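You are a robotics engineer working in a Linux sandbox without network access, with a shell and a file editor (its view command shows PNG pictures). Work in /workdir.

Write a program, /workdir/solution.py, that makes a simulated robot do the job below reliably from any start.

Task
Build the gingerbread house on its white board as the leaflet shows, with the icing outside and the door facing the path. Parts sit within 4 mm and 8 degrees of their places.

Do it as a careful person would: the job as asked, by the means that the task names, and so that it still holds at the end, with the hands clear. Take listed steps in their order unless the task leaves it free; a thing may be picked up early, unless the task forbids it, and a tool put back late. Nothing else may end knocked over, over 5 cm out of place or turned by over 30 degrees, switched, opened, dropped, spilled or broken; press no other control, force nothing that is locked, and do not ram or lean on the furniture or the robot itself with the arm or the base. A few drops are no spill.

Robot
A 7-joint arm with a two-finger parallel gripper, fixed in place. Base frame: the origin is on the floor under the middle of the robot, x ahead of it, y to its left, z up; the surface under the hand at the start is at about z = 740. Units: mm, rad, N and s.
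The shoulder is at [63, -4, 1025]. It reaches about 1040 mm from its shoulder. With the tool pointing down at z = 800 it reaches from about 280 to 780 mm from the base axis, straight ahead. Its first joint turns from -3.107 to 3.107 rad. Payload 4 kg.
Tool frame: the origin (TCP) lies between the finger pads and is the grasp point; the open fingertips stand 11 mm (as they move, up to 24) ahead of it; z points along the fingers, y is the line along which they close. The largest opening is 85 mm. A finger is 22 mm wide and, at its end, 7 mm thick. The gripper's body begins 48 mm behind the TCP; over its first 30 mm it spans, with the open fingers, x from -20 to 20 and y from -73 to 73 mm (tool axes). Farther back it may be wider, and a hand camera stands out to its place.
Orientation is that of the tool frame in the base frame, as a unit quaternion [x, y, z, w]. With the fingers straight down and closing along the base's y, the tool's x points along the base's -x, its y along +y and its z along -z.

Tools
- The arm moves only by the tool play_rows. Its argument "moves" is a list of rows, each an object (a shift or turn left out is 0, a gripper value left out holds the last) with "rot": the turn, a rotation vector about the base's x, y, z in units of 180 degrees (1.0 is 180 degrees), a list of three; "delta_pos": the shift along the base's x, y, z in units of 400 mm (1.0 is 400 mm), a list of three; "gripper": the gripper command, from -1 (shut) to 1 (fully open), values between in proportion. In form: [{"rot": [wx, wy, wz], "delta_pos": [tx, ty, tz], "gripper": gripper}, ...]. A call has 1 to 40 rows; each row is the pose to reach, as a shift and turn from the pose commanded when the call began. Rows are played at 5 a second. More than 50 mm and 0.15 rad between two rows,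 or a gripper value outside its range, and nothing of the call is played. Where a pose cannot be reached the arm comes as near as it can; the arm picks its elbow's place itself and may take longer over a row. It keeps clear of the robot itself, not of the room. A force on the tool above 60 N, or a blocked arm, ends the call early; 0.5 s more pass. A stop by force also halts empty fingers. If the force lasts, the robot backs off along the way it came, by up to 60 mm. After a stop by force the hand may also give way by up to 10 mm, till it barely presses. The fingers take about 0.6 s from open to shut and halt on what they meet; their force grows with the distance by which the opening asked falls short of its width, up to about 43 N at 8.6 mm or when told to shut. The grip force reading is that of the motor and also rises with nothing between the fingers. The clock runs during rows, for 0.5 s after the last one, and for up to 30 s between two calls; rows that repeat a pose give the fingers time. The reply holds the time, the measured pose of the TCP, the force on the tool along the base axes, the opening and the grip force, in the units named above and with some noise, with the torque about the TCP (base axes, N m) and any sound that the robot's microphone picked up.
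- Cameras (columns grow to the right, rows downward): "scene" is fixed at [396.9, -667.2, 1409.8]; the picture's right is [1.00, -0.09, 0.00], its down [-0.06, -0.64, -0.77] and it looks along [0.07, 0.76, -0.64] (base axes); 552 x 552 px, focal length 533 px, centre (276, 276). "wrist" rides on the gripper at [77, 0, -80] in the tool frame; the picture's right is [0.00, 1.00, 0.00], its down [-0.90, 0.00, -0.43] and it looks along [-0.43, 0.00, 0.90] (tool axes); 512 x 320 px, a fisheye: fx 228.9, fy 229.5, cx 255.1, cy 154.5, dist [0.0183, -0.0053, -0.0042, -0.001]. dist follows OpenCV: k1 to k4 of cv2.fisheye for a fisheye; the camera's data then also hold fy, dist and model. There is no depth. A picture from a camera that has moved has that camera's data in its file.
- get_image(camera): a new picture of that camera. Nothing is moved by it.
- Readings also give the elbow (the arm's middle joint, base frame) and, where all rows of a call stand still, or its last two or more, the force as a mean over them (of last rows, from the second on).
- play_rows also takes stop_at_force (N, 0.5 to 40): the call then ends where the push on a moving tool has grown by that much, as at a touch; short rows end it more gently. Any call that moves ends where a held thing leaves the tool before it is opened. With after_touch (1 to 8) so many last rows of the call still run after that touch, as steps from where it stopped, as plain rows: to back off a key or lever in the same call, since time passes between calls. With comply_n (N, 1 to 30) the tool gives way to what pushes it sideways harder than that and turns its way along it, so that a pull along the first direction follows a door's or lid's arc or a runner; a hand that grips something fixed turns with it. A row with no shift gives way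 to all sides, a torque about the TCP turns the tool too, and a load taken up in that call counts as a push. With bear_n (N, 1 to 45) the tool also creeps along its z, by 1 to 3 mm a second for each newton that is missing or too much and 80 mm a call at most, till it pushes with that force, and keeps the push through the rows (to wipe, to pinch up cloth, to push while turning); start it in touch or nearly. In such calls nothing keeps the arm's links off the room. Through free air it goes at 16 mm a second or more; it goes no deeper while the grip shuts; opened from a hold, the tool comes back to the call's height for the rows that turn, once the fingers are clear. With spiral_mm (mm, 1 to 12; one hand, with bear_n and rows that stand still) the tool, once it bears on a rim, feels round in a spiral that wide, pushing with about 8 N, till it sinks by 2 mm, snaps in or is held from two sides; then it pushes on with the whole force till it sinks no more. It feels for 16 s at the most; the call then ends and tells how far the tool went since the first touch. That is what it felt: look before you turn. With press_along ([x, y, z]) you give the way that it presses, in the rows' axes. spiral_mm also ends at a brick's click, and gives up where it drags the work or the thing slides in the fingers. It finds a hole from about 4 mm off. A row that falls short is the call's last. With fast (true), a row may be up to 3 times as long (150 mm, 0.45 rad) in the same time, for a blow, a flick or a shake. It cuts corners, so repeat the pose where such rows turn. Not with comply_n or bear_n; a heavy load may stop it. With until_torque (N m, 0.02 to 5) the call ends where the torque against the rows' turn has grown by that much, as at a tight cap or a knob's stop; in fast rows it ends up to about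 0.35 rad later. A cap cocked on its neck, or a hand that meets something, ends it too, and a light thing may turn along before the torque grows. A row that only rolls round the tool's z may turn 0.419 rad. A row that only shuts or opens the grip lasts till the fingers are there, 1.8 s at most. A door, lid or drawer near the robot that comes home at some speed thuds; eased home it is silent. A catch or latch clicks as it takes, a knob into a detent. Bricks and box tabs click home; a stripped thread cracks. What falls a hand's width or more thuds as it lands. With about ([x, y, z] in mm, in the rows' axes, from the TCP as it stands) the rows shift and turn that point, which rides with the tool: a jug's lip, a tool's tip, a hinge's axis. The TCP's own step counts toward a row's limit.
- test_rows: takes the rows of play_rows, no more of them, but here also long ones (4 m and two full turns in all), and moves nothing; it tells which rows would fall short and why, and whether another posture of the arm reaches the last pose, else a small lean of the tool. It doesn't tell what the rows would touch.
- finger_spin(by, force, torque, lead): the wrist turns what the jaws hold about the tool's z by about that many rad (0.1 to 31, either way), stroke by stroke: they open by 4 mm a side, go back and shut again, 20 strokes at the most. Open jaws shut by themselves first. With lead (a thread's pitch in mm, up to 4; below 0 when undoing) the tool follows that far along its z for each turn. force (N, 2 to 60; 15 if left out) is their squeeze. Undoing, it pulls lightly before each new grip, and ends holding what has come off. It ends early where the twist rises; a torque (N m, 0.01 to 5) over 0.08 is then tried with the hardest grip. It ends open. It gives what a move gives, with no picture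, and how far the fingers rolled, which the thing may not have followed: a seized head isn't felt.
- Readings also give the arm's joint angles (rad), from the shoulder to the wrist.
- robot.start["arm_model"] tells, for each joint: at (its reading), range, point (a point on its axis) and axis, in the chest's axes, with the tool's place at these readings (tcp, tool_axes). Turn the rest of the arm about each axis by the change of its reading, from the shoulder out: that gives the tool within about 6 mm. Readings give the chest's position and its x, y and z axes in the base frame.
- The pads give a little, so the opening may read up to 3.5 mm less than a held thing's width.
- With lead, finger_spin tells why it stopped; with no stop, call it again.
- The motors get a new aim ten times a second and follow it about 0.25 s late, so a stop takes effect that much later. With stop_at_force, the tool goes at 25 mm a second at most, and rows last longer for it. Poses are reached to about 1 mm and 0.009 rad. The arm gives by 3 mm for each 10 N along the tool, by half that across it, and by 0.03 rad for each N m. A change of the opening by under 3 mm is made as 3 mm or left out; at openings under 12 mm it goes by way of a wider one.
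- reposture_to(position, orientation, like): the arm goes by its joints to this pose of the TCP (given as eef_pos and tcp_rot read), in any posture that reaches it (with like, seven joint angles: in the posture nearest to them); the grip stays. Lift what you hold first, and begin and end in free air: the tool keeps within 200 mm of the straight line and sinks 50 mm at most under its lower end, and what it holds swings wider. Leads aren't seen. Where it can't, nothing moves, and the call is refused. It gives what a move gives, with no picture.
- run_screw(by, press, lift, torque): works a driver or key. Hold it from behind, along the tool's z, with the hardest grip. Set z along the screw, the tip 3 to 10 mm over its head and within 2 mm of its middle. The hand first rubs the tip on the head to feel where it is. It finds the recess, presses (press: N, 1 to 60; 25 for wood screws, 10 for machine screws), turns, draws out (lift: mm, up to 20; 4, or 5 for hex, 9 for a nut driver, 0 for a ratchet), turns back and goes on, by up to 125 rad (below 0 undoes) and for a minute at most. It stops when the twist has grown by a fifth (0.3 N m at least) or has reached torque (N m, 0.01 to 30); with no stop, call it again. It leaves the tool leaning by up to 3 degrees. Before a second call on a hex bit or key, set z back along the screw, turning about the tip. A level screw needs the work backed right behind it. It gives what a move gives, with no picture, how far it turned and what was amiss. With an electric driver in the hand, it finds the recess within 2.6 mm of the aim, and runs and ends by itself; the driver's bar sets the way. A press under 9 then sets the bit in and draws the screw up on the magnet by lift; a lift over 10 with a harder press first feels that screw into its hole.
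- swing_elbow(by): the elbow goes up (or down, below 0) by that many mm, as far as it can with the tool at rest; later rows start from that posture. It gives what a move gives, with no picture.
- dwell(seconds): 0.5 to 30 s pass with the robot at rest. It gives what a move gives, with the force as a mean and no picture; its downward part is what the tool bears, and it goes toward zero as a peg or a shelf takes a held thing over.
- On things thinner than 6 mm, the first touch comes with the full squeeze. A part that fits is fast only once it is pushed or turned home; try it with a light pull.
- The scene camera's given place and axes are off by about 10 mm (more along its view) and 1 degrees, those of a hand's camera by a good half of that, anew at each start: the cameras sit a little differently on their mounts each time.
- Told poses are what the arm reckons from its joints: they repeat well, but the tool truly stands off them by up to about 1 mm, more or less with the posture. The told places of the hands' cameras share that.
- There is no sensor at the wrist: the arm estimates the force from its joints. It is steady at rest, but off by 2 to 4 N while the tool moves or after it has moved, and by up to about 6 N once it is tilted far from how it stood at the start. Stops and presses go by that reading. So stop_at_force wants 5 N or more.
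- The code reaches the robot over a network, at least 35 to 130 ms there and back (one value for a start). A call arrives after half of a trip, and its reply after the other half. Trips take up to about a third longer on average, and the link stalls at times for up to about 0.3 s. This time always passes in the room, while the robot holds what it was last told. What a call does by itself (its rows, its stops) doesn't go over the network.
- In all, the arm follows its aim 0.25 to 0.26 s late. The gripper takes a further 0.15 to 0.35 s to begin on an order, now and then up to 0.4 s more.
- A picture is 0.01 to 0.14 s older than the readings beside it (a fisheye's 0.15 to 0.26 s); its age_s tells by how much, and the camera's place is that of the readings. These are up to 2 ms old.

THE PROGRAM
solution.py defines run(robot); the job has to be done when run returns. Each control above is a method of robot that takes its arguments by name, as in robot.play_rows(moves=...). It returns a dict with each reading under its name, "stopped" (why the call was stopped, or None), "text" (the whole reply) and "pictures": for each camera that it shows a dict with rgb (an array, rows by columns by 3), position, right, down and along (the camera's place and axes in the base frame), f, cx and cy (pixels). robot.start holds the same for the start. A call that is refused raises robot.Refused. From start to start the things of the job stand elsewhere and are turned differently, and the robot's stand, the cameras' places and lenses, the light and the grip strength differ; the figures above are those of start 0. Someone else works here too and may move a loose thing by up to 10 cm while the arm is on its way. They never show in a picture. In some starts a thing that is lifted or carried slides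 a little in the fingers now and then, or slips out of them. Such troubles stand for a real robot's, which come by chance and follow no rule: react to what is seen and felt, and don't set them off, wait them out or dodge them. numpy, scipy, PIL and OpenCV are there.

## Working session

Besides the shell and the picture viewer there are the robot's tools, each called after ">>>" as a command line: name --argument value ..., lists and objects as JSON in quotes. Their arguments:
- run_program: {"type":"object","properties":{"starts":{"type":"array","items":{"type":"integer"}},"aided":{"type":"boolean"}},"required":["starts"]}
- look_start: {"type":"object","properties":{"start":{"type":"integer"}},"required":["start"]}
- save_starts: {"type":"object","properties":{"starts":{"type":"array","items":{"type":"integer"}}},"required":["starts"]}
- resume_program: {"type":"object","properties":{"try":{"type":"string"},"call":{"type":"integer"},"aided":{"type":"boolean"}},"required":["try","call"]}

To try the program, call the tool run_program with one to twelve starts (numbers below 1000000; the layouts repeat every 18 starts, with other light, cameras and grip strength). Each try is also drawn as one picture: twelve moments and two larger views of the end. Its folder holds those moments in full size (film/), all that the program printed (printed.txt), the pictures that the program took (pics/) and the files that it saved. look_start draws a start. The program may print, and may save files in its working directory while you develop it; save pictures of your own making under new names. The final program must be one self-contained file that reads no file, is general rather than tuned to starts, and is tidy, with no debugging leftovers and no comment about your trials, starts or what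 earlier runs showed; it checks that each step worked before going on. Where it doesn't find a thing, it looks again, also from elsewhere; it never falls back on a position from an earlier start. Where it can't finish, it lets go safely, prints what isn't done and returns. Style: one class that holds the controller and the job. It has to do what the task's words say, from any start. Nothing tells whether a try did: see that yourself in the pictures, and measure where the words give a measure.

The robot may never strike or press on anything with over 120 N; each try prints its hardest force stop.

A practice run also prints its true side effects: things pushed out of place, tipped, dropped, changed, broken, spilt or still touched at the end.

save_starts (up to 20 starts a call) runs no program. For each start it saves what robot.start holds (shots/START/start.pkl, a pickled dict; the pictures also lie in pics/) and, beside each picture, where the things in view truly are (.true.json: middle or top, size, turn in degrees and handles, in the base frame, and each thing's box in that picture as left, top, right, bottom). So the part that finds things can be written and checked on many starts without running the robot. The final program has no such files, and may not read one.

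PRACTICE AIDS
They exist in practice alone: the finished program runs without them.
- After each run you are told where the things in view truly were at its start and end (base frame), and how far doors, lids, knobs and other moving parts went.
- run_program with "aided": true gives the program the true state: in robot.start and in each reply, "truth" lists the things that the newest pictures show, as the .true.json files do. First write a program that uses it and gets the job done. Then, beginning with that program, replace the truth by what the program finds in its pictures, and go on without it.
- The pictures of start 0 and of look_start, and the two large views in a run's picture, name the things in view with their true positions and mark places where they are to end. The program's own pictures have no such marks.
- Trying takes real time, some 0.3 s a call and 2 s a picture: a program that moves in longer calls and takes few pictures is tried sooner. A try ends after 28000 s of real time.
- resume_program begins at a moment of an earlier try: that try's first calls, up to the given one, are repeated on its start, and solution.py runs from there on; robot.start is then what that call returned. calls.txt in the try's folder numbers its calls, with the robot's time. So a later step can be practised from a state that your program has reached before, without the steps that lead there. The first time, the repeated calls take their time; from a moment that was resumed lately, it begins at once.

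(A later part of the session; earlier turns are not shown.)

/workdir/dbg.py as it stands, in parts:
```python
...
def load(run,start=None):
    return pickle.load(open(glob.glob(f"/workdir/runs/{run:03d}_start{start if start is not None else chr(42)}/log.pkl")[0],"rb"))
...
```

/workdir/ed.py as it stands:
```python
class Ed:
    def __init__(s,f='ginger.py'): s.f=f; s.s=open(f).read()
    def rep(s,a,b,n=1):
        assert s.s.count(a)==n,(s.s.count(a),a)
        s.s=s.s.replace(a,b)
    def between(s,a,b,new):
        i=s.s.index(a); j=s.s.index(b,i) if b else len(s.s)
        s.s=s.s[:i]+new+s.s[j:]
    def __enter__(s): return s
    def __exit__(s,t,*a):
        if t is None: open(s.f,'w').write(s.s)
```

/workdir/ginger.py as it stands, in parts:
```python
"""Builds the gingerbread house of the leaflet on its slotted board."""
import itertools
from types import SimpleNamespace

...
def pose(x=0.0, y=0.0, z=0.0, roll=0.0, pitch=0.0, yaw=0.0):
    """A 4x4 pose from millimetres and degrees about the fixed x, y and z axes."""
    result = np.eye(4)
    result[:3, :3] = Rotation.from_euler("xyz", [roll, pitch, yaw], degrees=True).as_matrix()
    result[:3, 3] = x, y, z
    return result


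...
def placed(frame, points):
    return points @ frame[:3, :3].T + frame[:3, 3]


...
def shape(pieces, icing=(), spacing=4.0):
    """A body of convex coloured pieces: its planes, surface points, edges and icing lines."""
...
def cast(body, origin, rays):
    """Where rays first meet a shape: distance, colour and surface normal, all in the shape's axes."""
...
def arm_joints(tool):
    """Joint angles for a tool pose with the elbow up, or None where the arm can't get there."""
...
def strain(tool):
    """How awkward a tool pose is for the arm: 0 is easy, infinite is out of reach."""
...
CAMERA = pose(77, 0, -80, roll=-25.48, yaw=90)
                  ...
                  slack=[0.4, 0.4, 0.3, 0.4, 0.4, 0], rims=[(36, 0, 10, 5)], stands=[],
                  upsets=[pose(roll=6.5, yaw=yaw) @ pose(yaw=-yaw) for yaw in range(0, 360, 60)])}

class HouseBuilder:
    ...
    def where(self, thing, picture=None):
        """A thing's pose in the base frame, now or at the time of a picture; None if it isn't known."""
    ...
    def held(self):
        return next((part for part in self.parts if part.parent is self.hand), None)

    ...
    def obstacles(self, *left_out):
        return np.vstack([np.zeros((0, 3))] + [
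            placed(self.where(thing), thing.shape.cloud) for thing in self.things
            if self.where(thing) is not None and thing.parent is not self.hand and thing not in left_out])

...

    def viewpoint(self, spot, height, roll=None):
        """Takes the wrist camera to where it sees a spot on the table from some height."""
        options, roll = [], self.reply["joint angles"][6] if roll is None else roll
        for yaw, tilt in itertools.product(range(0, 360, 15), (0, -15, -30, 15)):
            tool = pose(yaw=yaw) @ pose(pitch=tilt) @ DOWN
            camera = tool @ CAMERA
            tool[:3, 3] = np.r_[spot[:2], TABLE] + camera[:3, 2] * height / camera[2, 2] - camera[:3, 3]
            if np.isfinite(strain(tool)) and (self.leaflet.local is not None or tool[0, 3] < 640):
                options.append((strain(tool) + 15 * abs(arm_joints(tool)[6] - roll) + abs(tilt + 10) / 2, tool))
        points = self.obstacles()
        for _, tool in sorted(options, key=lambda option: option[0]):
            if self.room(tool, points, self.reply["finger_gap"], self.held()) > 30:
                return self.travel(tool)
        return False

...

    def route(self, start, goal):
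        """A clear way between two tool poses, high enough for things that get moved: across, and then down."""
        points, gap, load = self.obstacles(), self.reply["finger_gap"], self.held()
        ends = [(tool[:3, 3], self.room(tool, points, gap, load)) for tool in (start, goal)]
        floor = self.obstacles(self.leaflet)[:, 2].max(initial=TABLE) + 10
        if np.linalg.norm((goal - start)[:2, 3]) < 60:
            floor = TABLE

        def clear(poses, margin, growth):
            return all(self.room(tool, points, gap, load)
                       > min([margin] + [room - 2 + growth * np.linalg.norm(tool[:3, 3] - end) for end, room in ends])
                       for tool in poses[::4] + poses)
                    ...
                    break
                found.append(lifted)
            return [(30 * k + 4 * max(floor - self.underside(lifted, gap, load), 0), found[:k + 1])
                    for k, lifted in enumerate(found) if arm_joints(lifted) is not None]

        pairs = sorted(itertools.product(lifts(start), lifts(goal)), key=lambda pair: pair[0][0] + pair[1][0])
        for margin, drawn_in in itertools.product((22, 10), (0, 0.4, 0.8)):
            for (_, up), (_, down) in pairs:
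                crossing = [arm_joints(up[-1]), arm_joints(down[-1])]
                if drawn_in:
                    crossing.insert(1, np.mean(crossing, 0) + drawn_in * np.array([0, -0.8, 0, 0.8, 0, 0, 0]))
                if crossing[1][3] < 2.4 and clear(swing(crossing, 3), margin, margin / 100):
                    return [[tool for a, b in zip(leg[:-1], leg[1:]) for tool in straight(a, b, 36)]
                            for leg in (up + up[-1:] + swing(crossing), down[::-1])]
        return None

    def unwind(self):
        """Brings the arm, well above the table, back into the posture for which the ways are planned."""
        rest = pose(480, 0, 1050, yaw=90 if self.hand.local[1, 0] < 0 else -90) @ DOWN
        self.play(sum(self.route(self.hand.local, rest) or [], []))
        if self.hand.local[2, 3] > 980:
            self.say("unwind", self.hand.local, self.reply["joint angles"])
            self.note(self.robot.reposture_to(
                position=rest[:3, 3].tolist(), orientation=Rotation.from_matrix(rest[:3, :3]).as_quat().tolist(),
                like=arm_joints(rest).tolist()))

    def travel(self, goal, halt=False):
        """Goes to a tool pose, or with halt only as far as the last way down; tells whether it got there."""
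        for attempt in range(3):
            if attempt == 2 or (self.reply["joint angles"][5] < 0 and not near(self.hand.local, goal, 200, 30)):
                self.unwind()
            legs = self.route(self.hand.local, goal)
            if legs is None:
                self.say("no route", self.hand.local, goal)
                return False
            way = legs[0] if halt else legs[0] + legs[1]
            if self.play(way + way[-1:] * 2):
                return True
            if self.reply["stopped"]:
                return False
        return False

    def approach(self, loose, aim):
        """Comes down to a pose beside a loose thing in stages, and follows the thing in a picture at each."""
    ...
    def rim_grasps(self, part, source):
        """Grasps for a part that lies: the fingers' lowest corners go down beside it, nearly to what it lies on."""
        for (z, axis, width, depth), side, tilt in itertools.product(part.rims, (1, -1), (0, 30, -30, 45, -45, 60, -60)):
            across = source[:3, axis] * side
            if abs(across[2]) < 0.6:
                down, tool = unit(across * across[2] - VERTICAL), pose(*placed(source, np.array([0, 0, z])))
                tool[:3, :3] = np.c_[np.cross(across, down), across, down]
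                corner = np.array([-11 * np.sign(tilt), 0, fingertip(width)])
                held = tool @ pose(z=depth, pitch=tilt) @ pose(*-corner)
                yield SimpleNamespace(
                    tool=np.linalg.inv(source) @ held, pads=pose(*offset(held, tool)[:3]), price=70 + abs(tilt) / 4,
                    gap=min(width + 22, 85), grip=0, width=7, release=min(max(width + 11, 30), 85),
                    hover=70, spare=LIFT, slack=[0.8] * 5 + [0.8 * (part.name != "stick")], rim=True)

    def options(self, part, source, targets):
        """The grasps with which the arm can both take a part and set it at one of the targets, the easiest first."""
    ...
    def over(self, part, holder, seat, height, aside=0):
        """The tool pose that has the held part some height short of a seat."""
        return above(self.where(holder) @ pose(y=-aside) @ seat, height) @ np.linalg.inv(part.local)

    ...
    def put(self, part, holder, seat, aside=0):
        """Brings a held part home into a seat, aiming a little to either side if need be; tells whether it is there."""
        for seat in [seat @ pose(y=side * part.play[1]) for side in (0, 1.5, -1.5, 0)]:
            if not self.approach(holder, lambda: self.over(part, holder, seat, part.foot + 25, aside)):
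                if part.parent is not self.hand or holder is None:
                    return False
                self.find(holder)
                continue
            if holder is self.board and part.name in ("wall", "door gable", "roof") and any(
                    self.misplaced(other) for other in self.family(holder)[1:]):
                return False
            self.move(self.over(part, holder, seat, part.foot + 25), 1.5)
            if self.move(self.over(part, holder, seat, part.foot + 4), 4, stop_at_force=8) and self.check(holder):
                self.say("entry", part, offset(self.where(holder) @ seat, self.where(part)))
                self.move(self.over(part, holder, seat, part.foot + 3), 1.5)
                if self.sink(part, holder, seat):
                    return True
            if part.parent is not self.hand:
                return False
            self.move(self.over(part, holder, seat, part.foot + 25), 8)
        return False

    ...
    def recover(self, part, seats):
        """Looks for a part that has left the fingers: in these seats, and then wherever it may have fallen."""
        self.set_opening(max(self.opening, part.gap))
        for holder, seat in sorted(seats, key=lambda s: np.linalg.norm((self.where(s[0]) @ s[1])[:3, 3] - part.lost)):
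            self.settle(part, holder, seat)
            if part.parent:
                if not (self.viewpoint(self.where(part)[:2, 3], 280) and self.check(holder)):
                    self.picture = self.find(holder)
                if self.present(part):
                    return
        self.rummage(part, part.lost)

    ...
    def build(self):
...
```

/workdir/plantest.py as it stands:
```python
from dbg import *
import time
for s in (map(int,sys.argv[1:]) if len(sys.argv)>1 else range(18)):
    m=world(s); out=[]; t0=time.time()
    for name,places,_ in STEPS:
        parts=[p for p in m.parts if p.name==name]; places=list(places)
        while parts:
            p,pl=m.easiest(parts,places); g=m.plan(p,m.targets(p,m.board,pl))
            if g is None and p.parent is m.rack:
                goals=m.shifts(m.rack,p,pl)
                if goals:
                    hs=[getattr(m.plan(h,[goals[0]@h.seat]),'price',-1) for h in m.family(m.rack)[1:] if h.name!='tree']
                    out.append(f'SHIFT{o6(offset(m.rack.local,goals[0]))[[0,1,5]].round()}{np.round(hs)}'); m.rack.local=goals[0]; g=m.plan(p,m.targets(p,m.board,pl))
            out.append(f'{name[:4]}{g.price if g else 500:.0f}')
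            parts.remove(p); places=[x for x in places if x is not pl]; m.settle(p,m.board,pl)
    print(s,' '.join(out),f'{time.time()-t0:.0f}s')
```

```bash
cd /workdir && python - <<'EOF'
import glob,re,collections
import numpy as np
D=collections.defaultdict(list)
for f in sorted(glob.glob('runs/02[2-6]_start*/dev.txt')):
    for l in open(f):
        m=re.match(r'\s+gripped ([a-z ]+) ([\d.]+) ([\d.-]+)',l)
        if m: D[m[1]].append((float(m[2]),float(m[3])))
for k,v in D.items():
    v=np.array(v); print(k,len(v),'gap',np.percentile(v[:,0],[0,10,50,90,100]),'force',np.percentile(v[:,1],[0,10,50,90,100]))
EOF
for s in 38 39 40 41 42 43 44 46 47 48 49; do python ev.py 26 $s | grep -v -E "carry|side 0|The house" | cut -c1-150; done
```

```text
window gable 33 gap [6.6  6.7  6.8  6.88 6.9 ] force [20.8  21.64 28.8  39.   42.9 ]
wall 75 gap [ 6.6  6.7  6.8  6.9 70.4] force [20.4  22.   26.6  40.66 43.7 ]
door gable 24 gap [6.6 6.7 6.8 6.9 6.9] force [20.6  22.23 28.2  40.86 43.1 ]
roof 55 gap [17.5  17.9  18.   18.32 18.5 ] force [ 8.8   9.82 14.4  20.28 24.9 ]
chimney 29 gap [17.8  17.98 18.4  34.4  35.1 ] force [20.8 21.9 26.1 38.2 42.6]
tree 54 gap [6.6 6.7 6.8 6.9 6.9] force [20.3  21.69 27.1  38.51 43.1 ]
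stick 63 gap [ 7.6 15.9 16.  16.4 16.4] force [ 0.1   5.52  7.7  10.56 42.9 ]
===== runs/026_start38/dev.txt
#9 c23 t=66 take            choose window gable [0.25 0.37 0.53 0.53 0.54 0.43] True [ -5.27 -0.55 -10.9 -0.52 1.41 0.44]
#11 c27 t=81 approach       choose window gable [0.76] True [ 2.7 -0.95 -3.41 -0.53 0.29 0.18]
#15 c34 t=87 put            relax [-1.7 0.3 4.9] [ 0.06 0.02 2.51 0.03 -0.32 0.04]
#43 c94 t=182 put           short touch [-0.7 -0.6 -0.5] [ 0.28 -0.06 5.29 -0.24 -0.59 -0.23]
#45 c98 t=187 sink          sunk wall [-0.6 0.23 5.17 0.11 -0.67 -0.13] [-0.7 -0.6 -0.5]
                            relax [-7.4 -0.6 8.9] [ 0.32 -0.03 5.12 -0.21 -0.22 -0.16]
                            short touch [-0.7 0.9 1.7] [-0.54 -0.33 6.15 -0.15 -0.68 -0.14]
#47 c103 t=194 sink         sunk wall [-0.23 -0.38 5.3 0.33 -0.65 -0.16] [-0.7 0.9 1.7]
                            relax [-4.2 -2.3 2.2] [ 2.23 -0.28 0.4 0.19 0.48 -0.38]
#71 c157 t=280 approach     choose roof [0.74] True [ 0.28 -1.01 -2.56 -1.73 0.11 0.19]
#82 c182 t=318 grip         TEXT 183 stopped in row 5: the held thing left the tool; the commanded pose is now the measured one
                            short stopped in row 5: the held thing left the tool; the commanded pose is now the measured one [ 0. -0.4 0.7] [ 0.23 0.3
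#83 c184 t=319 take         dropped roof
#85 c190 t=343 rummage      tumbled roof [ 376.41 -165.32 756.46 -0.52 0.04 -102.72] [1.8 1.8 1.8 1.8]
#100 c217 t=411 put         relax [ 1.5 -1.5 2.8] [-0.03 -0.42 2.09 0.3 -0.39 0.2 ]
#128 c276 t=500 put         relax [-0.6 -1.9 3.9] [-0.24 -0.41 2.1 0.01 0.45 0.22]
#136 c297 t=538 take        choose tree [0.58 0.66 0.52 0.29 0.29 0.13] True [-1.01 0.56 -4.17 -0.73 -2.84 -0.42]
#156 c336 t=598 put         relax [0.2 2.4 6.2] [-1.36 -0.12 2.5 -0.06 -0.32 0.14]
#172 c368 t=642 put         relax [-0.2 -0.7 5.4] [-1.31 -0.59 1.96 0.06 -0.7 -0.01]
#174 c373 t=648 sink        sunk stick [ 0.94 0.67 2.54 0.68 -0.36 0.15] [-0.6 -0.5 1. ]
                            relax [-1.4 -0.4 5.4] [-1.86 -0.19 2.82 -0.1 -0.57 -0.44]
===== runs/026_start39/dev.txt
                            short None [ 0.4 -1.6 0. ] [-25.94 33.7 -3.69 2.36 2.29 -72.6 ]
                            short None [1.1 0. 0.5] [ -42.22 64.01 -3.78 3.3 6.55 -131.99]
                            short None [1. 0.2 0. ] [-17.46 -27.99 34.62 -2.46 -1.31 -30.76]
#6 c22 t=89 approach        choose wall [0.39 0.61 0.31 0.26 0.25] True [ 0.01 0.02 -3.13 -0.06 0.15 0.04]
#15 c39 t=110 put           relax [0.1 1.9 4.9] [ 1.96 0.25 1.07 -0.1 -0.02 0.13]
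#56 c127 t=257 put          choose wall [0.35 0.64 0.58 0.43 0.21] True [-1.67 0.15 -3.78 -0.58 -0.57 -0. ]
#112 c248 t=457 put         relax [-1.5 -0.6 3.7] [-0.22 0.26 2.19 -0.32 -0.02 0.37]
#126 c280 t=519 put         relax [-0.6 -0.9 6. ] [-0.48 -0.04 3.07 0.05 0.37 -0.27]
#140 c310 t=565 put         relax [-0.3 -0.4 5. ] [ 0.11 0.37 2.33 0.03 0.36 -0.1 ]
#158 c346 t=615 sink        track board 0.60 0.67 [-0.54 0.2 0.05 -0.06 0.01 0.1 ]
===== runs/026_start40/dev.txt
#7 c19 t=54 reach           choose wall [0.34 0.59 0.3 0.22 0.35] True [-1.98 -0.33 -4.31 1.53 0.37 0.2 ]
                            track rack 0.61 0.82 [-0.13 -0.34 0.45 -0.01 -0.11 -0.07]
#78 c171 t=290 take         TEXT 173 heard: thud
                            TEXT 173 stopped in row 10: the held thing left the tool; the commanded pose is now the measured one
                            short stopped in row 10: the held thing left the tool; the commanded pose is now the measured one [ 0.6 -0.1 -0.7] [-134.6
#80 c174 t=294 approach     dropped roof
#81 c177 t=299 recover      track board 0.45 0.56 [ 0.27 0.38 -0.24 0.44 -0.1 -0.54]
#82 c179 t=302 find         search board 0.54 0.55 [ 548.68 51.28 759.21 -0.08 0.12 -100.63]
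                            track board 0.53 0.58 [ 0.68 0.42 0.23 0.24 0.1 -0.31]
                            present roof 0.19 0.33 [ 0.18 2.62 -0.46 -0.76 -0.13 -0.06]
#85 c185 t=324 rummage      track rack 0.21 0.13 [-0.23 0.4 0.84 -0.02 -0.02 0.51]
                            tumbled roof [ 603.5 -171.48 755.45 -0.7 0.06 -105.28] [1.73 1.73 1.73]
#100 c211 t=389 put         short touch [2. 3.6 0.2] [-0.27 0.27 2.52 0.07 -0.1 0.01]
#112 c238 t=436 put         relax [1.4 1.2 5.8] [-0.16 -0.29 2.17 0.26 -0.27 -0.1 ]
#116 c249 t=455 approach    track rack 0.61 0.75 [-0.61 0.5 1.16 -0.12 -0.04 0.24]
#122 c261 t=470 approach    choose tree [0.58 0.71 0.7 0.33 0.3 0.33] True [ 1.12 -1.05 -4.46 0.35 -1.34 -1.28]
#126 c268 t=478 put         short touch [0.9 0.4 1.4] [ 0.17 -0.15 8.7 0.01 0.01 0.01]
#128 c272 t=482 sink        sunk tree [ 0.33 0.2 7.83 0.01 0.05 -0. ] [0.9 0.4 1.4]
                            relax [-0.1 1.4 7.4] [-0.1 -0.28 2.73 -0.01 0.38 -0.1 ]
#138 c295 t=518 approach    choose tree [0.55 0.6 0.42 0.31 0.42 0.39] True [ 1.58 -0.35 -3.37 -0.21 1.27 -0.5 ]
#140 c298 t=523 approach    choose tree [0.49 0.72 0.32 0.25 0.23 0.28] True [-0.85 -0.22 3.52 0.01 -2.19 0.11]
#144 c305 t=529 put         relax [0. 0.5 4.9] [-0.33 0.12 2.52 -0.16 0.06 -0.04]
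#148 c317 t=558 approach    track tray 0.53 0.89 [0.6 1.09 0.57 0.12 0.01 0.06]
#158 c336 t=582 put         relax [0.8 0.7 6.2] [-0.41 0.77 3.28 -0.36 -0.26 -0.07]
#160 c341 t=588 sink        sunk stick [-0.98 0.82 2.68 0.35 -0.21 0.01] [ 0.8 -0.2 0.4]
                            relax [-0.2 0.6 5.9] [-1.98 0.67 3.26 -0.5 0.02 0. ]
                            relax [0.7 0.5 3.9] [-1. 0.76 2.18 -0.16 0.1 0.14]
#166 c355 t=612 approach    track tray 0.60 0.78 [-2.02 1.13 -0.81 -0.02 0.06 0.44]
#176 c374 t=636 put         relax [-0.3 -0.2 5.1] [-1.08 0.33 2.15 0.07 -0.08 0.07]
===== runs/026_start41/dev.txt
#5 c14 t=43 survey          shift rack [612.87 452.01 754.24 0.09 0.07 -76.15] [578.23 432.01 754.24 0.06 0.1 -96.15] wall 10.58
#61 c137 t=243 approach     choose door gable [0.54 0.56 0.46 0.46 0.34 0.26] True [-0.7 -0.5 -2.55 0.15 0.65 0.48]
#63 c141 t=247 put          relax [-2.7 -1.8 7. ] [ 1.64 0.29 4.06 0.06 -0.1 -0.19]
#65 c146 t=253 sink         sunk door gable [-0.45 0.33 5.18 -0.3 -0.77 -0.33] [-0.5 -2. 0.4]
#70 c158 t=273 approach     track roof 0.11 0.36 [ 1.54 5.02 5.86 -5.09 -4.41 6.19]
#71 c160 t=279 find         search roof 0.93 0.92 [ 616.79 -120.58 755.33 0.32 0.75 -88.65]
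#78 c175 t=302 approach     choose roof [0.73] True [-0.1 -1.55 -7.69 -1.84 0.35 -0.53]
#110 c243 t=406 put         relax [-2.1 -1. 4.5] [-0.78 -0.56 2.06 0.06 -0.08 -0.28]
#124 c275 t=460 put         relax [-0.8 -0.1 7.2] [-0.5 -0.23 2.83 0.35 -0.12 -0.05]
#138 c307 t=513 put         relax [1.1 1.3 4.6] [-1.25 0.15 3.51 0.02 -0.33 0.21]
===== runs/026_start42/dev.txt
                            short None [-1.4 0.3 0.1] [-24.49 22.06 -8.01 2.38 1.98 -64.44]
                            short None [-1.8 1.1 0.1] [ -45.98 46.77 -14.56 2.72 6.75 -131.8 ]
                            short None [-0.4 3.1 0.2] [ -6.09 -55.29 11.89 -2.93 -1.3 -22.17]
#127 c276 t=473 put         relax [-1.8 1.6 4.3] [ 0.13 -0.2 2.19 -0.15 -0.35 -0.43]
===== runs/026_start43/dev.txt
#23 c51 t=103 take          choose wall [0.83] True [-0.1 0.25 -3.14 0.38 -0.09 0.02]
#80 c173 t=294 approach     choose roof [0.2 0.73 0.73 0.73 0.35 0.24] True [ 0.08 -5.54 -6.7 -8.76 3.84 -5.89]
                            no route [ 617.3 130.5 958.35 -160.77 15.11 21.76] [ 624.47 126.14 902.99 -149.31 19.69 26.99]
#84 c178 t=299 find         search board 0.28 0.31 [557.79 120.65 760.02 -0.01 0. -7.93]
                            no route [ 614.63 143.22 990.2 -179.9 -0.15 15.11] [ 623.68 126.32 904.28 -149.28 19.64 26.98]
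#87 c182 t=306 find         search board 0.27 0.34 [ 374.18 -112.68 760.03 0.02 0.01 -15.03]
                            no route [617.84 123.72 989.47 179.59 -0.1 0.15] [ 623.25 126.19 902.04 -148.85 19.81 27.98]
#90 c186 t=313 find         search board 0.22 0.37 [371.37 394.35 759.99 0. -0. -9. ]
                            no route [ 615.06 101.98 990.02 -179.75 -0.13 -14.89] [ 624.75 126.03 903.39 -148.91 19.59 27.73]
#93 c190 t=320 find         search board 0.30 0.36 [386.65 410.7 760.24 0.01 -0.01 6.23]
#153 c316 t=522 put         relax [-2. -2.2 6.6] [-0.63 -0.04 2.63 0.02 0.15 -0.15]
#167 c347 t=572 put         relax [ 0.6 -1.1 6.3] [ 0.03 1.02 3.14 -0.33 -0.31 0.1 ]
===== runs/026_start44/dev.txt
                            short None [-0.2 -0.8 1.8] [-28.8 37.93 -3.37 2.64 2.53 -74.94]
                            short None [-0.5 -0.2 1.6] [ -46.63 68.01 -3.43 3.44 6.32 -130.47]
                            short None [-1.2 0.7 2.2] [-30.81 -19.26 34.55 -2.14 -1.15 -33.12]
#29 c69 t=156 put           short touch [-1.9 0.7 -0.1] [-0.04 0.23 6.96 0.09 0.25 0.12]
#31 c73 t=160 sink          sunk wall [ 0.42 -0.23 6.95 0.13 -0.15 0.05] [-1.9 0.7 -0.1]
#47 c108 t=216 release      choose window gable [0.24 nan 0.36 0.52 nan 0.33 0.24] True [-0.38 0.12 0.73 -6.33 -0.16 0.05]
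                            straighten window gable [-0.38 0.12 0.73 -6.33 -0.16 0.05] 0.06
#49 c112 t=226 approach     choose window gable [0.29 0.76 0.21 0.34 0.72 0.41 0.57] True [-0.14 0.07 -1.8 6.25 -0.22 -0.01]
                            short touch [-1.5 2.1 3.5] [ 0.25 -0.28 1.6 -0.07 -0.39 -0.08]
#104 c230 t=402 approach    choose chimney [0.79] True [-2.75 -0.08 0.53 -0.35 2.55 0.22]
#106 c234 t=406 put         relax [-0.5 -1.1 5.7] [-1.33 -0.17 2.32 -0.17 0.2 -0.04]
#134 c297 t=524 put         relax [-2.5 -0.8 3.3] [-0.18 -0.1 2.47 -0.13 0.06 -0.02]
#150 c333 t=593 sink        track board 0.58 0.76 [ 0.48 0.4 -0.75 0. -0. 0.01]
#164 c360 t=630 put         relax [-1.8 0.5 8. ] [-3.85 -0.34 5.73 -0.11 -0.64 -0.13]
#166 c365 t=636 sink        choose stick [0.55 0.68 0.28 0.23 0.19 0.34] True [-0.99 -0.99 4.75 -0.82 0.99 0.01]
                            sunk stick [ 0.47 -0.16 11.36 -0.58 0.78 -0.02] [-2.3 1.4 1.2]
                            relax [-1.6 0.9 3. ] [-1.78 -0.65 2.01 0.14 -0.07 0.02]
#182 c399 t=693 put         track board 0.56 0.68 [-0.13 -0.95 0.28 0.06 0.17 0.53]
#184 c403 t=698 sink        track board 0.57 0.65 [-0.6 -0.52 -0.97 -0.1 0.03 0.45]
===== runs/026_start46/dev.txt
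#75 c164 t=283 approach     track roof 0.13 0.14 [ 8.35 8.77 1.98 1.62 -2.12 1.94]
#76 c166 t=286 find         track tray 0.60 0.68 [-0.11 -0.55 0.02 -0.01 0.08 0.21]
                            search roof 0.94 0.74 [ 515.12 -171.9 753.62 0.01 -0.24 -90.73]
#149 c317 t=510 approach    track tray 0.60 0.80 [-0.4 0.62 -0.51 -0.02 0.07 -0.03]
#161 c340 t=536 sink        track board 0.59 0.69 [-1.45 0.37 -0.31 -0.05 -0.08 0.69]
===== runs/026_start47/dev.txt
#13 c30 t=79 approach       choose window gable [0.5 0.68 0.68 0.67 0.53 0.45] True [ 0.8 -0.23 -7.1 -0.11 -0.19 0.09]
#31 c67 t=132 put           short touch [ 0.7 -0.4 -0.1] [ 0.75 -0.46 6.05 -0.23 -0.12 0.02]
#33 c71 t=136 sink          sunk wall [ 0.14 0.41 5.94 -0.27 0.15 0.18] [ 0.7 -0.4 -0.1]
#63 c137 t=241 release      choose wall [0.32 0.61 0.61 0.56 0.59] True [-1.67 -0.02 -4.04 0.15 0.29 -0.2 ]
#103 c220 t=363 put         choose chimney [0.68] True [ 2.64 0.13 1.59 0.02 -1.51 -1. ]
                            relax [ 1. -0.2 6.9] [-1.03 -0.43 2.75 0.15 -0.09 0.02]
#117 c251 t=414 put         relax [-1. -0.1 6. ] [-0.34 0.26 2.18 -0.2 -0.01 0.18]
#119 c258 t=424 release     present tree 0.62 0.55 [ 0.71 -0.07 0.11 0.22 0.17 -0. ]
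#145 c312 t=513 put         relax [-0.4 0. 3.4] [-0.63 0.37 2.23 -0.01 0.12 -0.06]
===== runs/026_start48/dev.txt
#5 c14 t=43 survey          shift rack [583.85 430.71 756.51 -0.11 -0.18 -83.81] [ 549.21 410.71 756.51 -0.04 -0.21 -103.81] wall 0.58
#13 c36 t=98 approach       track rack 0.60 0.77 [ 0.01 -0.27 0.37 0.03 -0.02 -0.01]
#14 c39 t=102 reach         track rack 0.58 0.84 [-0.51 0.22 0.28 0.02 -0.02 -0.08]
#46 c105 t=199 approach     choose wall [0.79] True [ 1.94 -0.08 -2.1 0.19 -1.75 -0.16]
#50 c112 t=206 put          relax [ 2.1 -1.5 3.6] [-0.99 -0.5 1.85 -0.16 -0.42 0.05]
#54 c124 t=232 approach     track rack 0.56 0.70 [-0.58 0.48 0.17 -0.05 0.1 -0.13]
#55 c126 t=234 approach     track rack 0.57 0.67 [ 0.96 -0.53 -0.64 -0.07 -0.15 -0.23]
#56 c129 t=238 reach        track rack 0.61 0.67 [-2.01 0.13 1.63 0.08 0.04 0.22]
#86 c193 t=328 take         TEXT 195 heard: thud
                            TEXT 195 stopped in row 14: the held thing left the tool; the commanded pose is now the measured one
                            short stopped in row 14: the held thing left the tool; the commanded pose is now the measured one [-0.2 -0.8 2.1] [-120.48
#88 c196 t=332 approach     dropped roof
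#89 c199 t=337 recover      track board 0.54 0.59 [-1.62 -0.57 1.58 0.11 -0.16 0.15]
                            present roof 0.15 0.36 [-0.41 1.1 -0.44 -1.59 -0.08 -0.19]
#92 c205 t=355 rummage      tumbled roof [558.69 -93.87 758.3 -0.45 -0.21 -66.76] [1.8 1.8 1.8 1.8 1.8]
#129 c281 t=497 take        choose tree [0.54 0.57 0.44 0.27 0.25 0.11] True [ 1.64 0.05 -3.63 -0.32 2.2 0.02]
#131 c284 t=506 approach    choose tree [0.77] True [-1.12 -0.1 2.6 -0.32 -1.63 0.08]
#135 c291 t=513 put         short touch [ 1.5 -0.1 -0.4] [ 0.11 -0.09 7.42 0.38 -0.21 -0.11]
#137 c295 t=517 sink        sunk tree [ 0.06 0.32 6.48 0.46 0.19 -0.19] [ 1.5 -0.1 -0.4]
#151 c324 t=562 put         relax [1.9 0.2 2.6] [-0.33 0.25 2.14 0. 0.01 -0.24]
#165 c354 t=605 put         relax [-0.3 0. 4.4] [-0.38 0.72 2.72 -0.08 0.04 -0.11]
===== runs/026_start49/dev.txt
#7 c19 t=62 reach           choose tree [0.14 0.45 0.21] True [ 0.29 0.1 -5.66 -0.14 0.74 -0.03]
#29 c62 t=123 put           relax [-0.8 -0.1 4. ] [ 0.31 -0.22 2.6 0.12 -0.09 -0.08]
#113 c243 t=393 put         short touch [-1.4 -0.7 0.6] [ 0.08 -0.39 7.6 0. -0.18 0.23]
#115 c247 t=397 sink        sunk tree [-0.04 -0.43 6.96 -0.02 -0.19 0.1 ] [-1.4 -0.7 0.6]
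#129 c276 t=443 put         relax [ 0.7 -0.1 5. ] [-0.28 -0.05 2.76 -0.1 -0.31 -0.13]
#143 c307 t=492 put         relax [-1.5 -1.1 7.8] [ 0.35 0.59 2.04 -0.38 0.13 -0.2 ]
```

```bash
cd /workdir && head -22 runs/026_start39/dev.txt | cut -c1-200; head -20 runs/026_start39/calls.txt | tr '\n' ';'; echo; sed -n '/^#80 /,/^#100 /p' runs/026_start43/dev.txt | grep -v -E "side|choose (tree|wall|door|window)" | cut -c1-180; python - <<'EOF'
import pickle
for s in range(18):
    d=pickle.load(open(f'shots/{s}/start.pkl','rb')); print(s,d['joint angles'],d['eef_pos'],d['tcp_rot'])
print(d['arm_model'])
EOF
```

```text
   short None [ 0.4 -1.6  0. ] [-25.94  33.7   -3.69   2.36   2.29 -72.6 ]
   short None [1.1 0.  0.5] [ -42.22   64.01   -3.78    3.3     6.55 -131.99]
   short None [1.  0.2 0. ] [-17.46 -27.99  34.62  -2.46  -1.31 -30.76]
   unwind [ 445.83    0.44 1083.45 -177.31   -0.61 -120.78] [ 2.37 -1.03  1.    1.59  0.99  2.05  3.06]
#0 c7 t=39 find wrist real=27 q=[ 0.1 -0.1 -0.4  1.8  0.2  1.2  2.3]
   search board 1.00 0.63 [637.85 102.92 761.08   0.02   0.03  92.82]
   search leaflet 0.60 0.72 [860.61 -21.91 741.5   -0.01  -0.01 -76.85]
#1 c9 t=44 calibrate wrist real=35 q=[ 0.3  0.5 -0.5  1.7  0.5  1.   1.6]
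     TRUTH board [647.0, 104.0, 750.0] 93.0 0 mine-true [-9.2 -1.1  0.1]
   calibrate wrist [1.   0.99] [-3.44  5.8   6.8  -0.02  0.35 -0.04] [646.36 100.5  760.    -0.    -0.    93.06]
#2 c12 t=54 calibrate wrist real=45 q=[ 0.2  0.7  0.   1.3 -0.   1.1  0.1]
   calibrate wrist [1.   0.98 0.99] [ 0.87  4.92  5.92 -0.05  0.21  0.18] [646.94 103.52 760.    -0.     0.    92.81]
#3 c15 t=65 calibrate wrist real=53 q=[ 0.1  0.5  0.5  1.7 -0.6  1.  -1.4]
   calibrate wrist [1.   0.95 0.98 0.99] [ 2.22  5.06  5.91 -0.05  0.01  0.27] [647.   102.9  760.    -0.     0.    92.64]
#4 c17 t=70 survey wrist real=58 q=[-0.7  0.6  0.6  0.9 -0.6  1.7 -1.2]
   search roof 0.87 0.88 [ 476.48 -151.49  754.37   -0.62   -0.11  150.11]
   search roof 0.84 0.89 [ 627.09 -165.66  755.96   -0.89   -0.34  -94.6 ]
   search tray 0.81 0.79 [ 587.46 -162.2   756.01   -0.     -0.03  -95.08]
   search chimney 0.86 0.93 [ 783.26 -107.37  739.86    0.     -0.02  113.32]
#5 c19 t=78 survey wrist real=69 q=[ 0.2  0.7  0.4  0.7 -0.5  1.8 -1.3]
   search rack 0.81 0.68 [599.99 402.86 754.67  -0.01  -0.03 -82.77]
   survey [ 1.64  3.99  5.69 -0.18  0.06  0.3 ]
1 5.1 s play_rows;2 6.2 s play_rows;3 7.2 s play_rows;4 21.3 s reposture_to;5 30.0 s play_rows;6 38.7 s play_rows;7 38.8 s get_image;8 43.5 s play_rows;9 43.7 s get_image;10 52.7 s play_rows;11 54.1 s play_rows;12 54.3 s get_image;13 63.2 s play_rows;14 64.6 s play_rows;15 64.7 s get_image;16 69.6 s play_rows;17 69.8 s get_image;18 78.4 s play_rows;19 78.6 s get_image;20 84.7 s play_rows;
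#80 c173 t=294 approach wrist real=338 q=[-0.   1.  -0.5  0.6  0.1  1.9  0. ]
     TRUTH roof [602.0, 133.0, 932.0] 80.0 31 mine-true [ 0.8 -0.9  7.2]
   track board 0.83 0.57 [ 0.28  0.58  0.02 -0.02  0.15 -0.09]
   choose roof [0.2  0.73 0.73 0.73 0.35 0.24] True [ 0.08 -5.54 -6.7  -8.76  3.84 -5.89]
   no route [ 617.3   130.5   958.35 -160.77   15.11   21.76] [ 624.47  126.14  902.99 -149.31   19.69   26.99]
#82 c175 t=294 approach wrist real=343 q=[-0.   1.  -0.5  0.6  0.1  1.9  0. ]
     TRUTH roof [602.0, 133.0, 932.0] 80.0 31 mine-true [-0.8  0.2 -0.6]
   track board 0.87 0.58 [-0.03 -0.05  0.    0.01 -0.01 -0.01]
   choose roof [0.72] False [-0.01  0.03 -0.18 -0.07  0.   -0.06]
#84 c178 t=299 find wrist real=349 q=[ 0.   0.7 -0.5  1.1  0.3  1.4 -0.2]
     TRUTH roof [609.0, 140.0, 960.0] 71.0 16 mine-true [-0.1  0.  -0.6]
   search board 0.28 0.31 [557.79 120.65 760.02  -0.01   0.    -7.93]
   track board 1.00 0.52 [ 0.16  0.15  0.44  0.   -0.01  0.01]
   no route [ 614.63  143.22  990.2  -179.9    -0.15   15.11] [ 623.68  126.32  904.28 -149.28   19.64   26.98]
#85 c179 t=299 approach wrist real=359 q=[ 0.   0.7 -0.5  1.1  0.3  1.4 -0.2]
     TRUTH roof [609.0, 140.0, 960.0] 71.0 16 mine-true [-0.1  0.  -0.6]
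   track board 1.00 0.53 [ 0.1   0.08  0.14  0.    0.   -0.04]
   choose roof [0.81] False [ 0.14 -0.22 -0.02 -0.67  0.15 -0.38]
#87 c182 t=306 find wrist real=363 q=[ 0.   0.7 -0.4  1.1  0.3  1.4 -0.4]
     TRUTH roof [612.0, 122.0, 959.0] 56.0 17 mine-true [-0.6 -0.2 -0.8]
   search board 0.27 0.34 [ 374.18 -112.68  760.03    0.02    0.01  -15.03]
   track board 0.91 0.52 [-2.76 -0.8  -0.98  0.05  0.01  0.46]
   no route [617.84 123.72 989.47 179.59  -0.1    0.15] [ 623.25  126.19  902.04 -148.85   19.81   27.98]
#88 c183 t=306 approach wrist real=372 q=[ 0.   0.7 -0.4  1.1  0.3  1.4 -0.4]
     TRUTH roof [612.0, 122.0, 959.0] 56.0 17 mine-true [-0.6 -0.2 -0.7]
   track board 0.98 0.56 [ 2.33  0.74  0.8  -0.04 -0.02 -0.34]
   choose roof [0.78] False [ 0.17 -0.16 -0.29 -0.64  0.15 -0.46]
#90 c186 t=313 find wrist real=378 q=[ 0.   0.7 -0.4  1.1  0.2  1.4 -0.6]
     TRUTH roof [609.0, 102.0, 960.0] 41.0 16 mine-true [-0.6  0.2 -1.4]
   search board 0.22 0.37 [371.37 394.35 759.99   0.    -0.    -9.  ]
   track board 1.00 0.57 [-0.01 -0.39 -0.45  0.01  0.    0.13]
   no route [ 615.06  101.98  990.02 -179.75   -0.13  -14.89] [ 624.75  126.03  903.39 -148.91   19.59   27.73]
#91 c187 t=313 approach wrist real=388 q=[ 0.   0.7 -0.4  1.1  0.2  1.4 -0.6]
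     TRUTH roof [609.0, 102.0, 960.0] 41.0 16 mine-true [-0.6  0.2 -1.4]
   track board 1.00 0.57 [-0.   -0.01 -0.09  0.   -0.   -0.  ]
   choose roof [0.73] False [ 0.22 -0.11 -0.64 -0.65  0.18 -0.51]
#93 c190 t=320 find wrist real=393 q=[-0.   0.6 -0.3  1.2  0.2  1.4 -0.8]
     TRUTH roof [601.0, 84.0, 960.0] 26.0 16 mine-true [-1.2 -0.2 -1. ]
   search board 0.30 0.36 [386.65 410.7  760.24   0.01  -0.01   6.23]
   track board 1.00 0.56 [ 0.24 -0.01  0.64 -0.    0.   -0.16]
#94 c192 t=333 approach wrist real=413 q=[ 0.1  0.7  0.3  1.2  0.1  1.3 -2.5]
     TRUTH roof [586.0, -117.0, 896.0] -93.0 0 mine-true [-1.1  0.9 -1.6]
   track tray 0.89 0.69 [-1.39  0.48  3.16 -0.01 -0.08  0.5 ]
   choose roof [0.82] False [ 0.38 -0.28 -0.08 -1.26  0.37 -0.37]
#96 c195 t=336 approach wrist real=419 q=[ 0.1  0.8  0.3  1.4  0.1  1.1 -2.5]
     TRUTH roof [586.0, -114.0, 809.0] -93.0 0 mine-true [-0.8 -0.1 -1.1]
     TRUTH stick [673.0, -62.0, 781.0] -93.0 0 mine-true [0.1 2.8 2.9]
     TRUTH stick [666.0, -182.0, 781.0] -93.0 0 mine-true [0.5 3.  2.9]
   track tray 0.84 0.82 [ 0.57 -0.58 -2.25 -0.01  0.02 -0.74]
   choose roof [0.82] False [ 0.38 -0.26 -0.15 -1.15  0.6  -0.39]
#98 c199 t=340 put wrist real=425 q=[ 0.1  0.9  0.3  1.4  0.   1.  -2.5]
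     TRUTH roof [585.0, -115.0, 785.0] -94.0 0 mine-true [-0.5 -0.4 -0.4]
   track tray 0.84 0.86 [ 0.25 -0.23  0.01  0.05  0.02 -0.  ]
   choose roof [0.78] False [ 0.38 -0.31 -0.12 -1.06  0.4  -0.4 ]
   entry roof [-0.38  0.14 15.88  0.16  0.01  0.02]
   sunk roof [ 0.08  0.36 -0.73  0.24 -0.03  0.08] [0.2 1.  1.9]
#100 c205 t=348 release wrist real=434 q=[ 0.1  0.8  0.3  1.4  0.1  1.1 -2.5]
0 [0.639, 0.405, -0.145, 1.525, 0.061, 1.216, 2.349] [397.6, 308.5, 993.5] [0.0, 1.0, 0.0, 0.0]
1 [0.068, 0.215, 0.351, 1.518, -0.077, 1.421, -2.862] [452.3, -80.0, 1078.4] [0.004, 1.0, 0.001, 0.0]
2 [1.059, 0.305, -0.042, 1.536, 0.014, 1.3, 2.039] [257.6, 380.9, 1033.4] [0.0, 1.0, 0.0, 0.001]
3 [-0.789, 0.67, -1.6, 1.471, 0.675, 1.665, 2.396] [459.5, 25.6, 1083.1] [0.001, 1.0, 0.0, 0.002]
4 [0.593, 0.452, -0.101, 1.232, 0.045, 1.459, 2.452] [452.5, 301.6, 1059.4] [0.0, 1.0, 0.0, 0.001]
5 [-0.461, 0.442, -0.953, 1.578, 0.37, 1.311, 2.599] [471.9, 77.1, 1020.2] [0.0, 1.0, 0.0, 0.002]
6 [-0.182, 0.241, 0.534, 1.459, -0.122, 1.477, -2.426] [400.8, -224.8, 1092.6] [0.0, 1.0, 0.0, 0.0]
7 [0.161, 0.424, 0.75, 1.564, -0.3, 1.271, -2.508] [481.6, -151.1, 1002.4] [0.001, 1.0, 0.0, 0.001]
8 [-0.11, 0.496, 0.632, 1.379, -0.291, 1.36, -2.398] [491.7, -231.9, 1016.3] [0.0, 1.0, 0.0, 0.0]
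9 [0.691, 0.456, -0.009, 1.262, 0.003, 1.424, 2.445] [439.8, 319.4, 1047.8] [-0.002, 1.0, 0.0, 0.0]
10 [-0.415, 0.628, -0.946, 1.407, 0.51, 1.363, 2.599] [540.2, 58.6, 996.4] [0.0, 1.0, 0.0, 0.0]
11 [-0.464, 0.532, -0.932, 1.557, 0.438, 1.276, 2.611] [500.3, 57.8, 992.1] [0.0, 1.0, 0.001, 0.0]
12 [0.03, 0.26, -0.517, 1.452, 0.129, 1.464, 2.597] [429.2, 164.5, 1090.1] [0.0, 1.0, 0.0, 0.0]
13 [-0.63, 0.419, -1.292, 1.571, 0.405, 1.457, 2.457] [426.4, 96.7, 1069.1] [-0.001, 1.0, 0.0, 0.0]
14 [0.426, 0.52, 0.768, 1.45, -0.365, 1.316, -2.775] [543.1, -21.8, 997.3] [0.0, 1.0, 0.0, 0.001]
15 [-0.349, 0.281, -0.983, 1.545, 0.236, 1.442, 2.494] [407.3, 147.0, 1082.3] [0.0, 1.0, 0.0, 0.001]
16 [-0.127, 0.445, -0.77, 1.47, 0.307, 1.356, 2.478] [472.0, 164.9, 1031.3] [0.002, 1.0, 0.001, -0.002]
17 [0.108, 0.492, 0.726, 1.358, -0.323, 1.41, -2.532] [520.3, -157.5, 1032.2] [0.0, 1.0, 0.0, 0.0]
{'at': [0.10769, 0.49201, 0.72536, 1.35804, -0.32323, 1.4104, -2.53335], 'range': [[-3.05433, 3.05433], [-2.19911, 2.19911], [-3.05433, 3.05433], [0.03491, 2.53073], [-3.05433, 3.05433], [-2.04204, 2.04204], [-3.05433, 3.05433]], 'point': [[60.0, 0.0, -128.4], [60.6, -5.3, 0.0], [160.1, -1.0, 185.4], [262.1, 14.8, 368.8], [434.1, -97.7, 333.6], [520.0, -157.4, 316.7], [520.1, -157.2, 149.3]], 'axis': [[0.0, 0.0, 1.0], [-0.1075, 0.9942, 0.0], [-0.4697, -0.0508, -0.8813], [0.5008, 0.8068, -0.3134], [-0.8098, 0.5646, 0.1594], [0.572, 0.8203, 0.0002], [-0.0004, 0.0001, 1.0]], 'slides': [False, False, False, False, False, False, False], 'tcp': [520.2, -157.3, 7.2], 'tool_axes': [[-1.0, 0.0006, -0.0004], [0.0006, 1.0, -0.0001], [0.0004, -0.0001, -1.0]]}
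```

```bash
cd /workdir && cat > e9.py <<'EOF'
from ed import Ed
with Ed() as e:
    e.rep('''                crossing = [arm_joints(up[-1]), arm_joints(down[-1])]
''','''                crossing = [arm_joints(up[-1]), arm_joints(down[-1])]
                crossing[0][6] = np.unwrap([self.reply["joint angles"][6], crossing[0][6]])[1]
''')
    e.rep('''    def route(self, start, goal):
        """A clear way between two tool poses, high enough for things that get moved: across, and then down."""
        points, gap, load = self.obstacles(), self.reply["finger_gap"], self.held()
''','''    def route(self, goal):
        """A clear way to a tool pose, high enough for things that get moved: across, and then down."""
        start, points, gap, load = self.hand.local, self.obstacles(), self.reply["finger_gap"], self.held()
''')
    e.rep('''self.route(self.hand.local, rest)''','''self.route(rest)''')
    e.rep('''self.route(self.hand.local, goal)''','''self.route(goal)''')
    e.rep('''            if not self.approach(holder, lambda: self.over(part, holder, seat, part.foot + 25, aside)):
                if part.parent is not self.hand or holder is None:
                    return False
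''','''            aim = functools.partial(self.over, part, holder, seat, part.foot + 25, aside)
            if not self.approach(holder, aim):
                if part.parent is not self.hand or holder is None or not self.route(aim()):
                    return False
''')
    e.rep('import itertools\n','import functools\nimport itertools\n')
    e.rep('''upsets=[pose(roll=6.5, yaw=yaw) @ pose(yaw=-yaw) for yaw in range(0, 360, 60)])}''',
          '''upsets=[pose(roll=6 + yaw % 60 / 5, yaw=yaw) @ pose(yaw=-yaw) for yaw in range(0, 360, 30)])}''')
    e.rep('''                    gap=min(width + 22, 85), grip=0, width=7, release=min(max(width + 11, 30), 85),
''','''                    gap=min(width + 22, 85), grip=width - 4 if part.grip else 0, width=width if part.grip else 7,
                    release=min(max(width + 11, 30), 85),
''')
    e.rep('''    def viewpoint(self, spot, height, roll=None):
        """Takes the wrist camera to where it sees a spot on the table from some height."""
''','''    def hidden(self, part, camera):
        """The share of a part that other things hide from a camera."""
        points, behind = placed(self.where(part), part.shape.probes[::10]), False
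        for thing in self.things:
            if thing is not part and self.where(thing) is not None:
                ends = placed(np.linalg.inv(self.where(thing)), np.vstack([camera[:3, 3], points]))
                behind |= cast(thing.shape, ends[0], ends[1:] - ends[0])[0] < 1
        return np.mean(behind)

    def viewpoint(self, spot, height, roll=None, subject=None):
        """Takes the wrist camera to where it sees a spot on the table, and a part there, from some height."""
''')
    e.rep('''                options.append((strain(tool) + 15 * abs(arm_joints(tool)[6] - roll) + abs(tilt + 10) / 2, tool))
''','''                price = strain(tool) + 15 * abs(arm_joints(tool)[6] - roll) + abs(tilt + 10) / 2
                options.append((price + (150 * self.hidden(subject, tool @ CAMERA) if subject else 0), tool))
''')
    e.rep('''self.viewpoint(self.where(part)[:2, 3], 280) and''','''self.viewpoint(self.where(part)[:2, 3], 280, subject=part) and''')
EOF
python e9.py && grep -n "route(" ginger.py plantest.py | head; cat > hook.py <<'EOF'
p=[t for t in b.parts if t.name=='stick' and t.parent is None][0]
p.tumbled=True
b.build()
EOF
echo '["026_start45", 165]' > resume.json; sed -n '/^#165 /,/^#167 /p' runs/026_start45/dev.txt | cut -c1-150
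```

```text
ginger.py:1094:    def route(self, goal):
ginger.py:1131:        self.play(sum(self.route(rest) or [], []))
ginger.py:1143:            legs = self.route(goal)
ginger.py:1342:                if part.parent is not self.hand or holder is None or not self.route(aim()):
#165 c354 t=617 release wrist real=753 q=[-0.3  0.7 -0.3  1.4 -0.   0.9  1.5]
   track board 0.85 0.71 [-0.36  0.5  -0.79  0.11 -0.04  0.11]
   side 0.85 [-6.47 11.75 10.92 -0.18 -0.15 -0.11]
   choose window gable [0.74] False [-0.18  0.7   0.1  -0.13 -0.03 -0.43]
   choose door gable [nan] False [ 0.71  0.15  0.02  0.14  0.17 -0.11]
   choose wall [nan] False [ 0.12  0.46  0.07  0.4  -0.01  0.12]
   choose wall [nan] False [0. 0. 0. 0. 0. 0.]
   choose tree [nan] False [-0.15 -0.09 -0.03 -0.23  0.04 -0.14]
   choose tree [0.7] False [ 0.28  0.18  0.03  0.06  0.15 -0.06]
   choose roof [0.81] False [-0.07 -0.03  0.1   0.28  0.01  0.07]
   choose roof [0.64] False [ 0.1  -1.47  0.21  0.83 -0.09 -0.05]
   choose chimney [0.89] False [-0.41  0.56 -0.43  0.17 -1.22 -1.67]
   choose stick [0.65] False [ 0.15 -0.09  0.09  1.56  1.08 -0.  ]
   present stick 0.76 0.76 [ 0.16 -0.1   0.04  1.64  0.96 -0.  ]
   carry stick 82.12 [  0.    21.24  38.85 180.   -58.99 -90.  ] [675.83 -37.28 749.3   -0.11  -0.27 -12.57]
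#167 c359 t=642 approach wrist real=777 q=[-0.2  0.4  0.3  1.8 -0.8  0.9 -1.3]
```

>>> resume_program --try "026_start45" --call 354 --aided true

```text
start 45: the program ran to its end; ended at 698 s after 40 calls; force stops 0; side effects: none; picture: runs/031_start45/film.png
truly, at the start (base frame, mm): slotted house board middle [659.0, 48.0, 750.0], turned -13.0 degrees; gingerbread window gable middle [731.0, 280.0, 807.0], turned -90.0 degrees; gingerbread door gable middle [671.0, 280.0, 807.0], turned -90.0 degrees; gingerbread wall middle [611.0, 280.0, 783.0], turned -90.0 degrees; gingerbread roof middle [653.0, -213.0, 768.0], turned -93.0 degrees; gingerbread fir tree middle [491.0, 323.0, 784.0], turned -90.0 degrees; peppermint stick middle [741.0, -157.0, 781.0], turned -93.0 degrees; gingerbread wall middle [551.0, 281.0, 783.0], turned -90.0 degrees; gingerbread roof middle [510.0, -240.0, 768.0], turned 86.0 degrees; gingerbread fir tree middle [491.0, 239.0, 784.0], turned -90.0 degrees; peppermint stick middle [735.0, -277.0, 781.0], turned -93.0 degrees; gingerbread chimney middle [885.0, -223.0, 767.0], turned -138.0 degrees; roof rack middle [614.0, -211.0, 748.0], turned -93.0 degrees
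truly, at the end (base frame, mm): slotted house board middle [659.0, 48.0, 750.0], turned -13.0 degrees; gingerbread window gable middle [675.0, 118.0, 811.0], turned 168.0 degrees; gingerbread door gable middle [651.0, 14.0, 811.0], turned -13.0 degrees; gingerbread roof middle [622.0, 75.0, 851.0], turned -103.0 degrees; gingerbread fir tree middle [744.0, -27.0, 788.0], turned -13.0 degrees; peppermint stick middle [677.0, -37.0, 785.0], turned -1.0 degrees; gingerbread wall middle [613.0, 77.0, 787.0], turned -102.0 degrees; gingerbread roof middle [704.0, 57.0, 851.0], turned 77.0 degrees; gingerbread fir tree middle [550.0, 17.0, 788.0], turned -13.0 degrees; peppermint stick middle [607.0, -22.0, 785.0], turned -13.0 degrees; gingerbread chimney middle [663.0, 66.0, 882.0], turned -13.0 degrees; wall rack middle [611.0, 280.0, 748.0], turned -90.0 degrees; roof rack middle [614.0, -211.0, 748.0], turned -93.0 degrees
The house is built.
```

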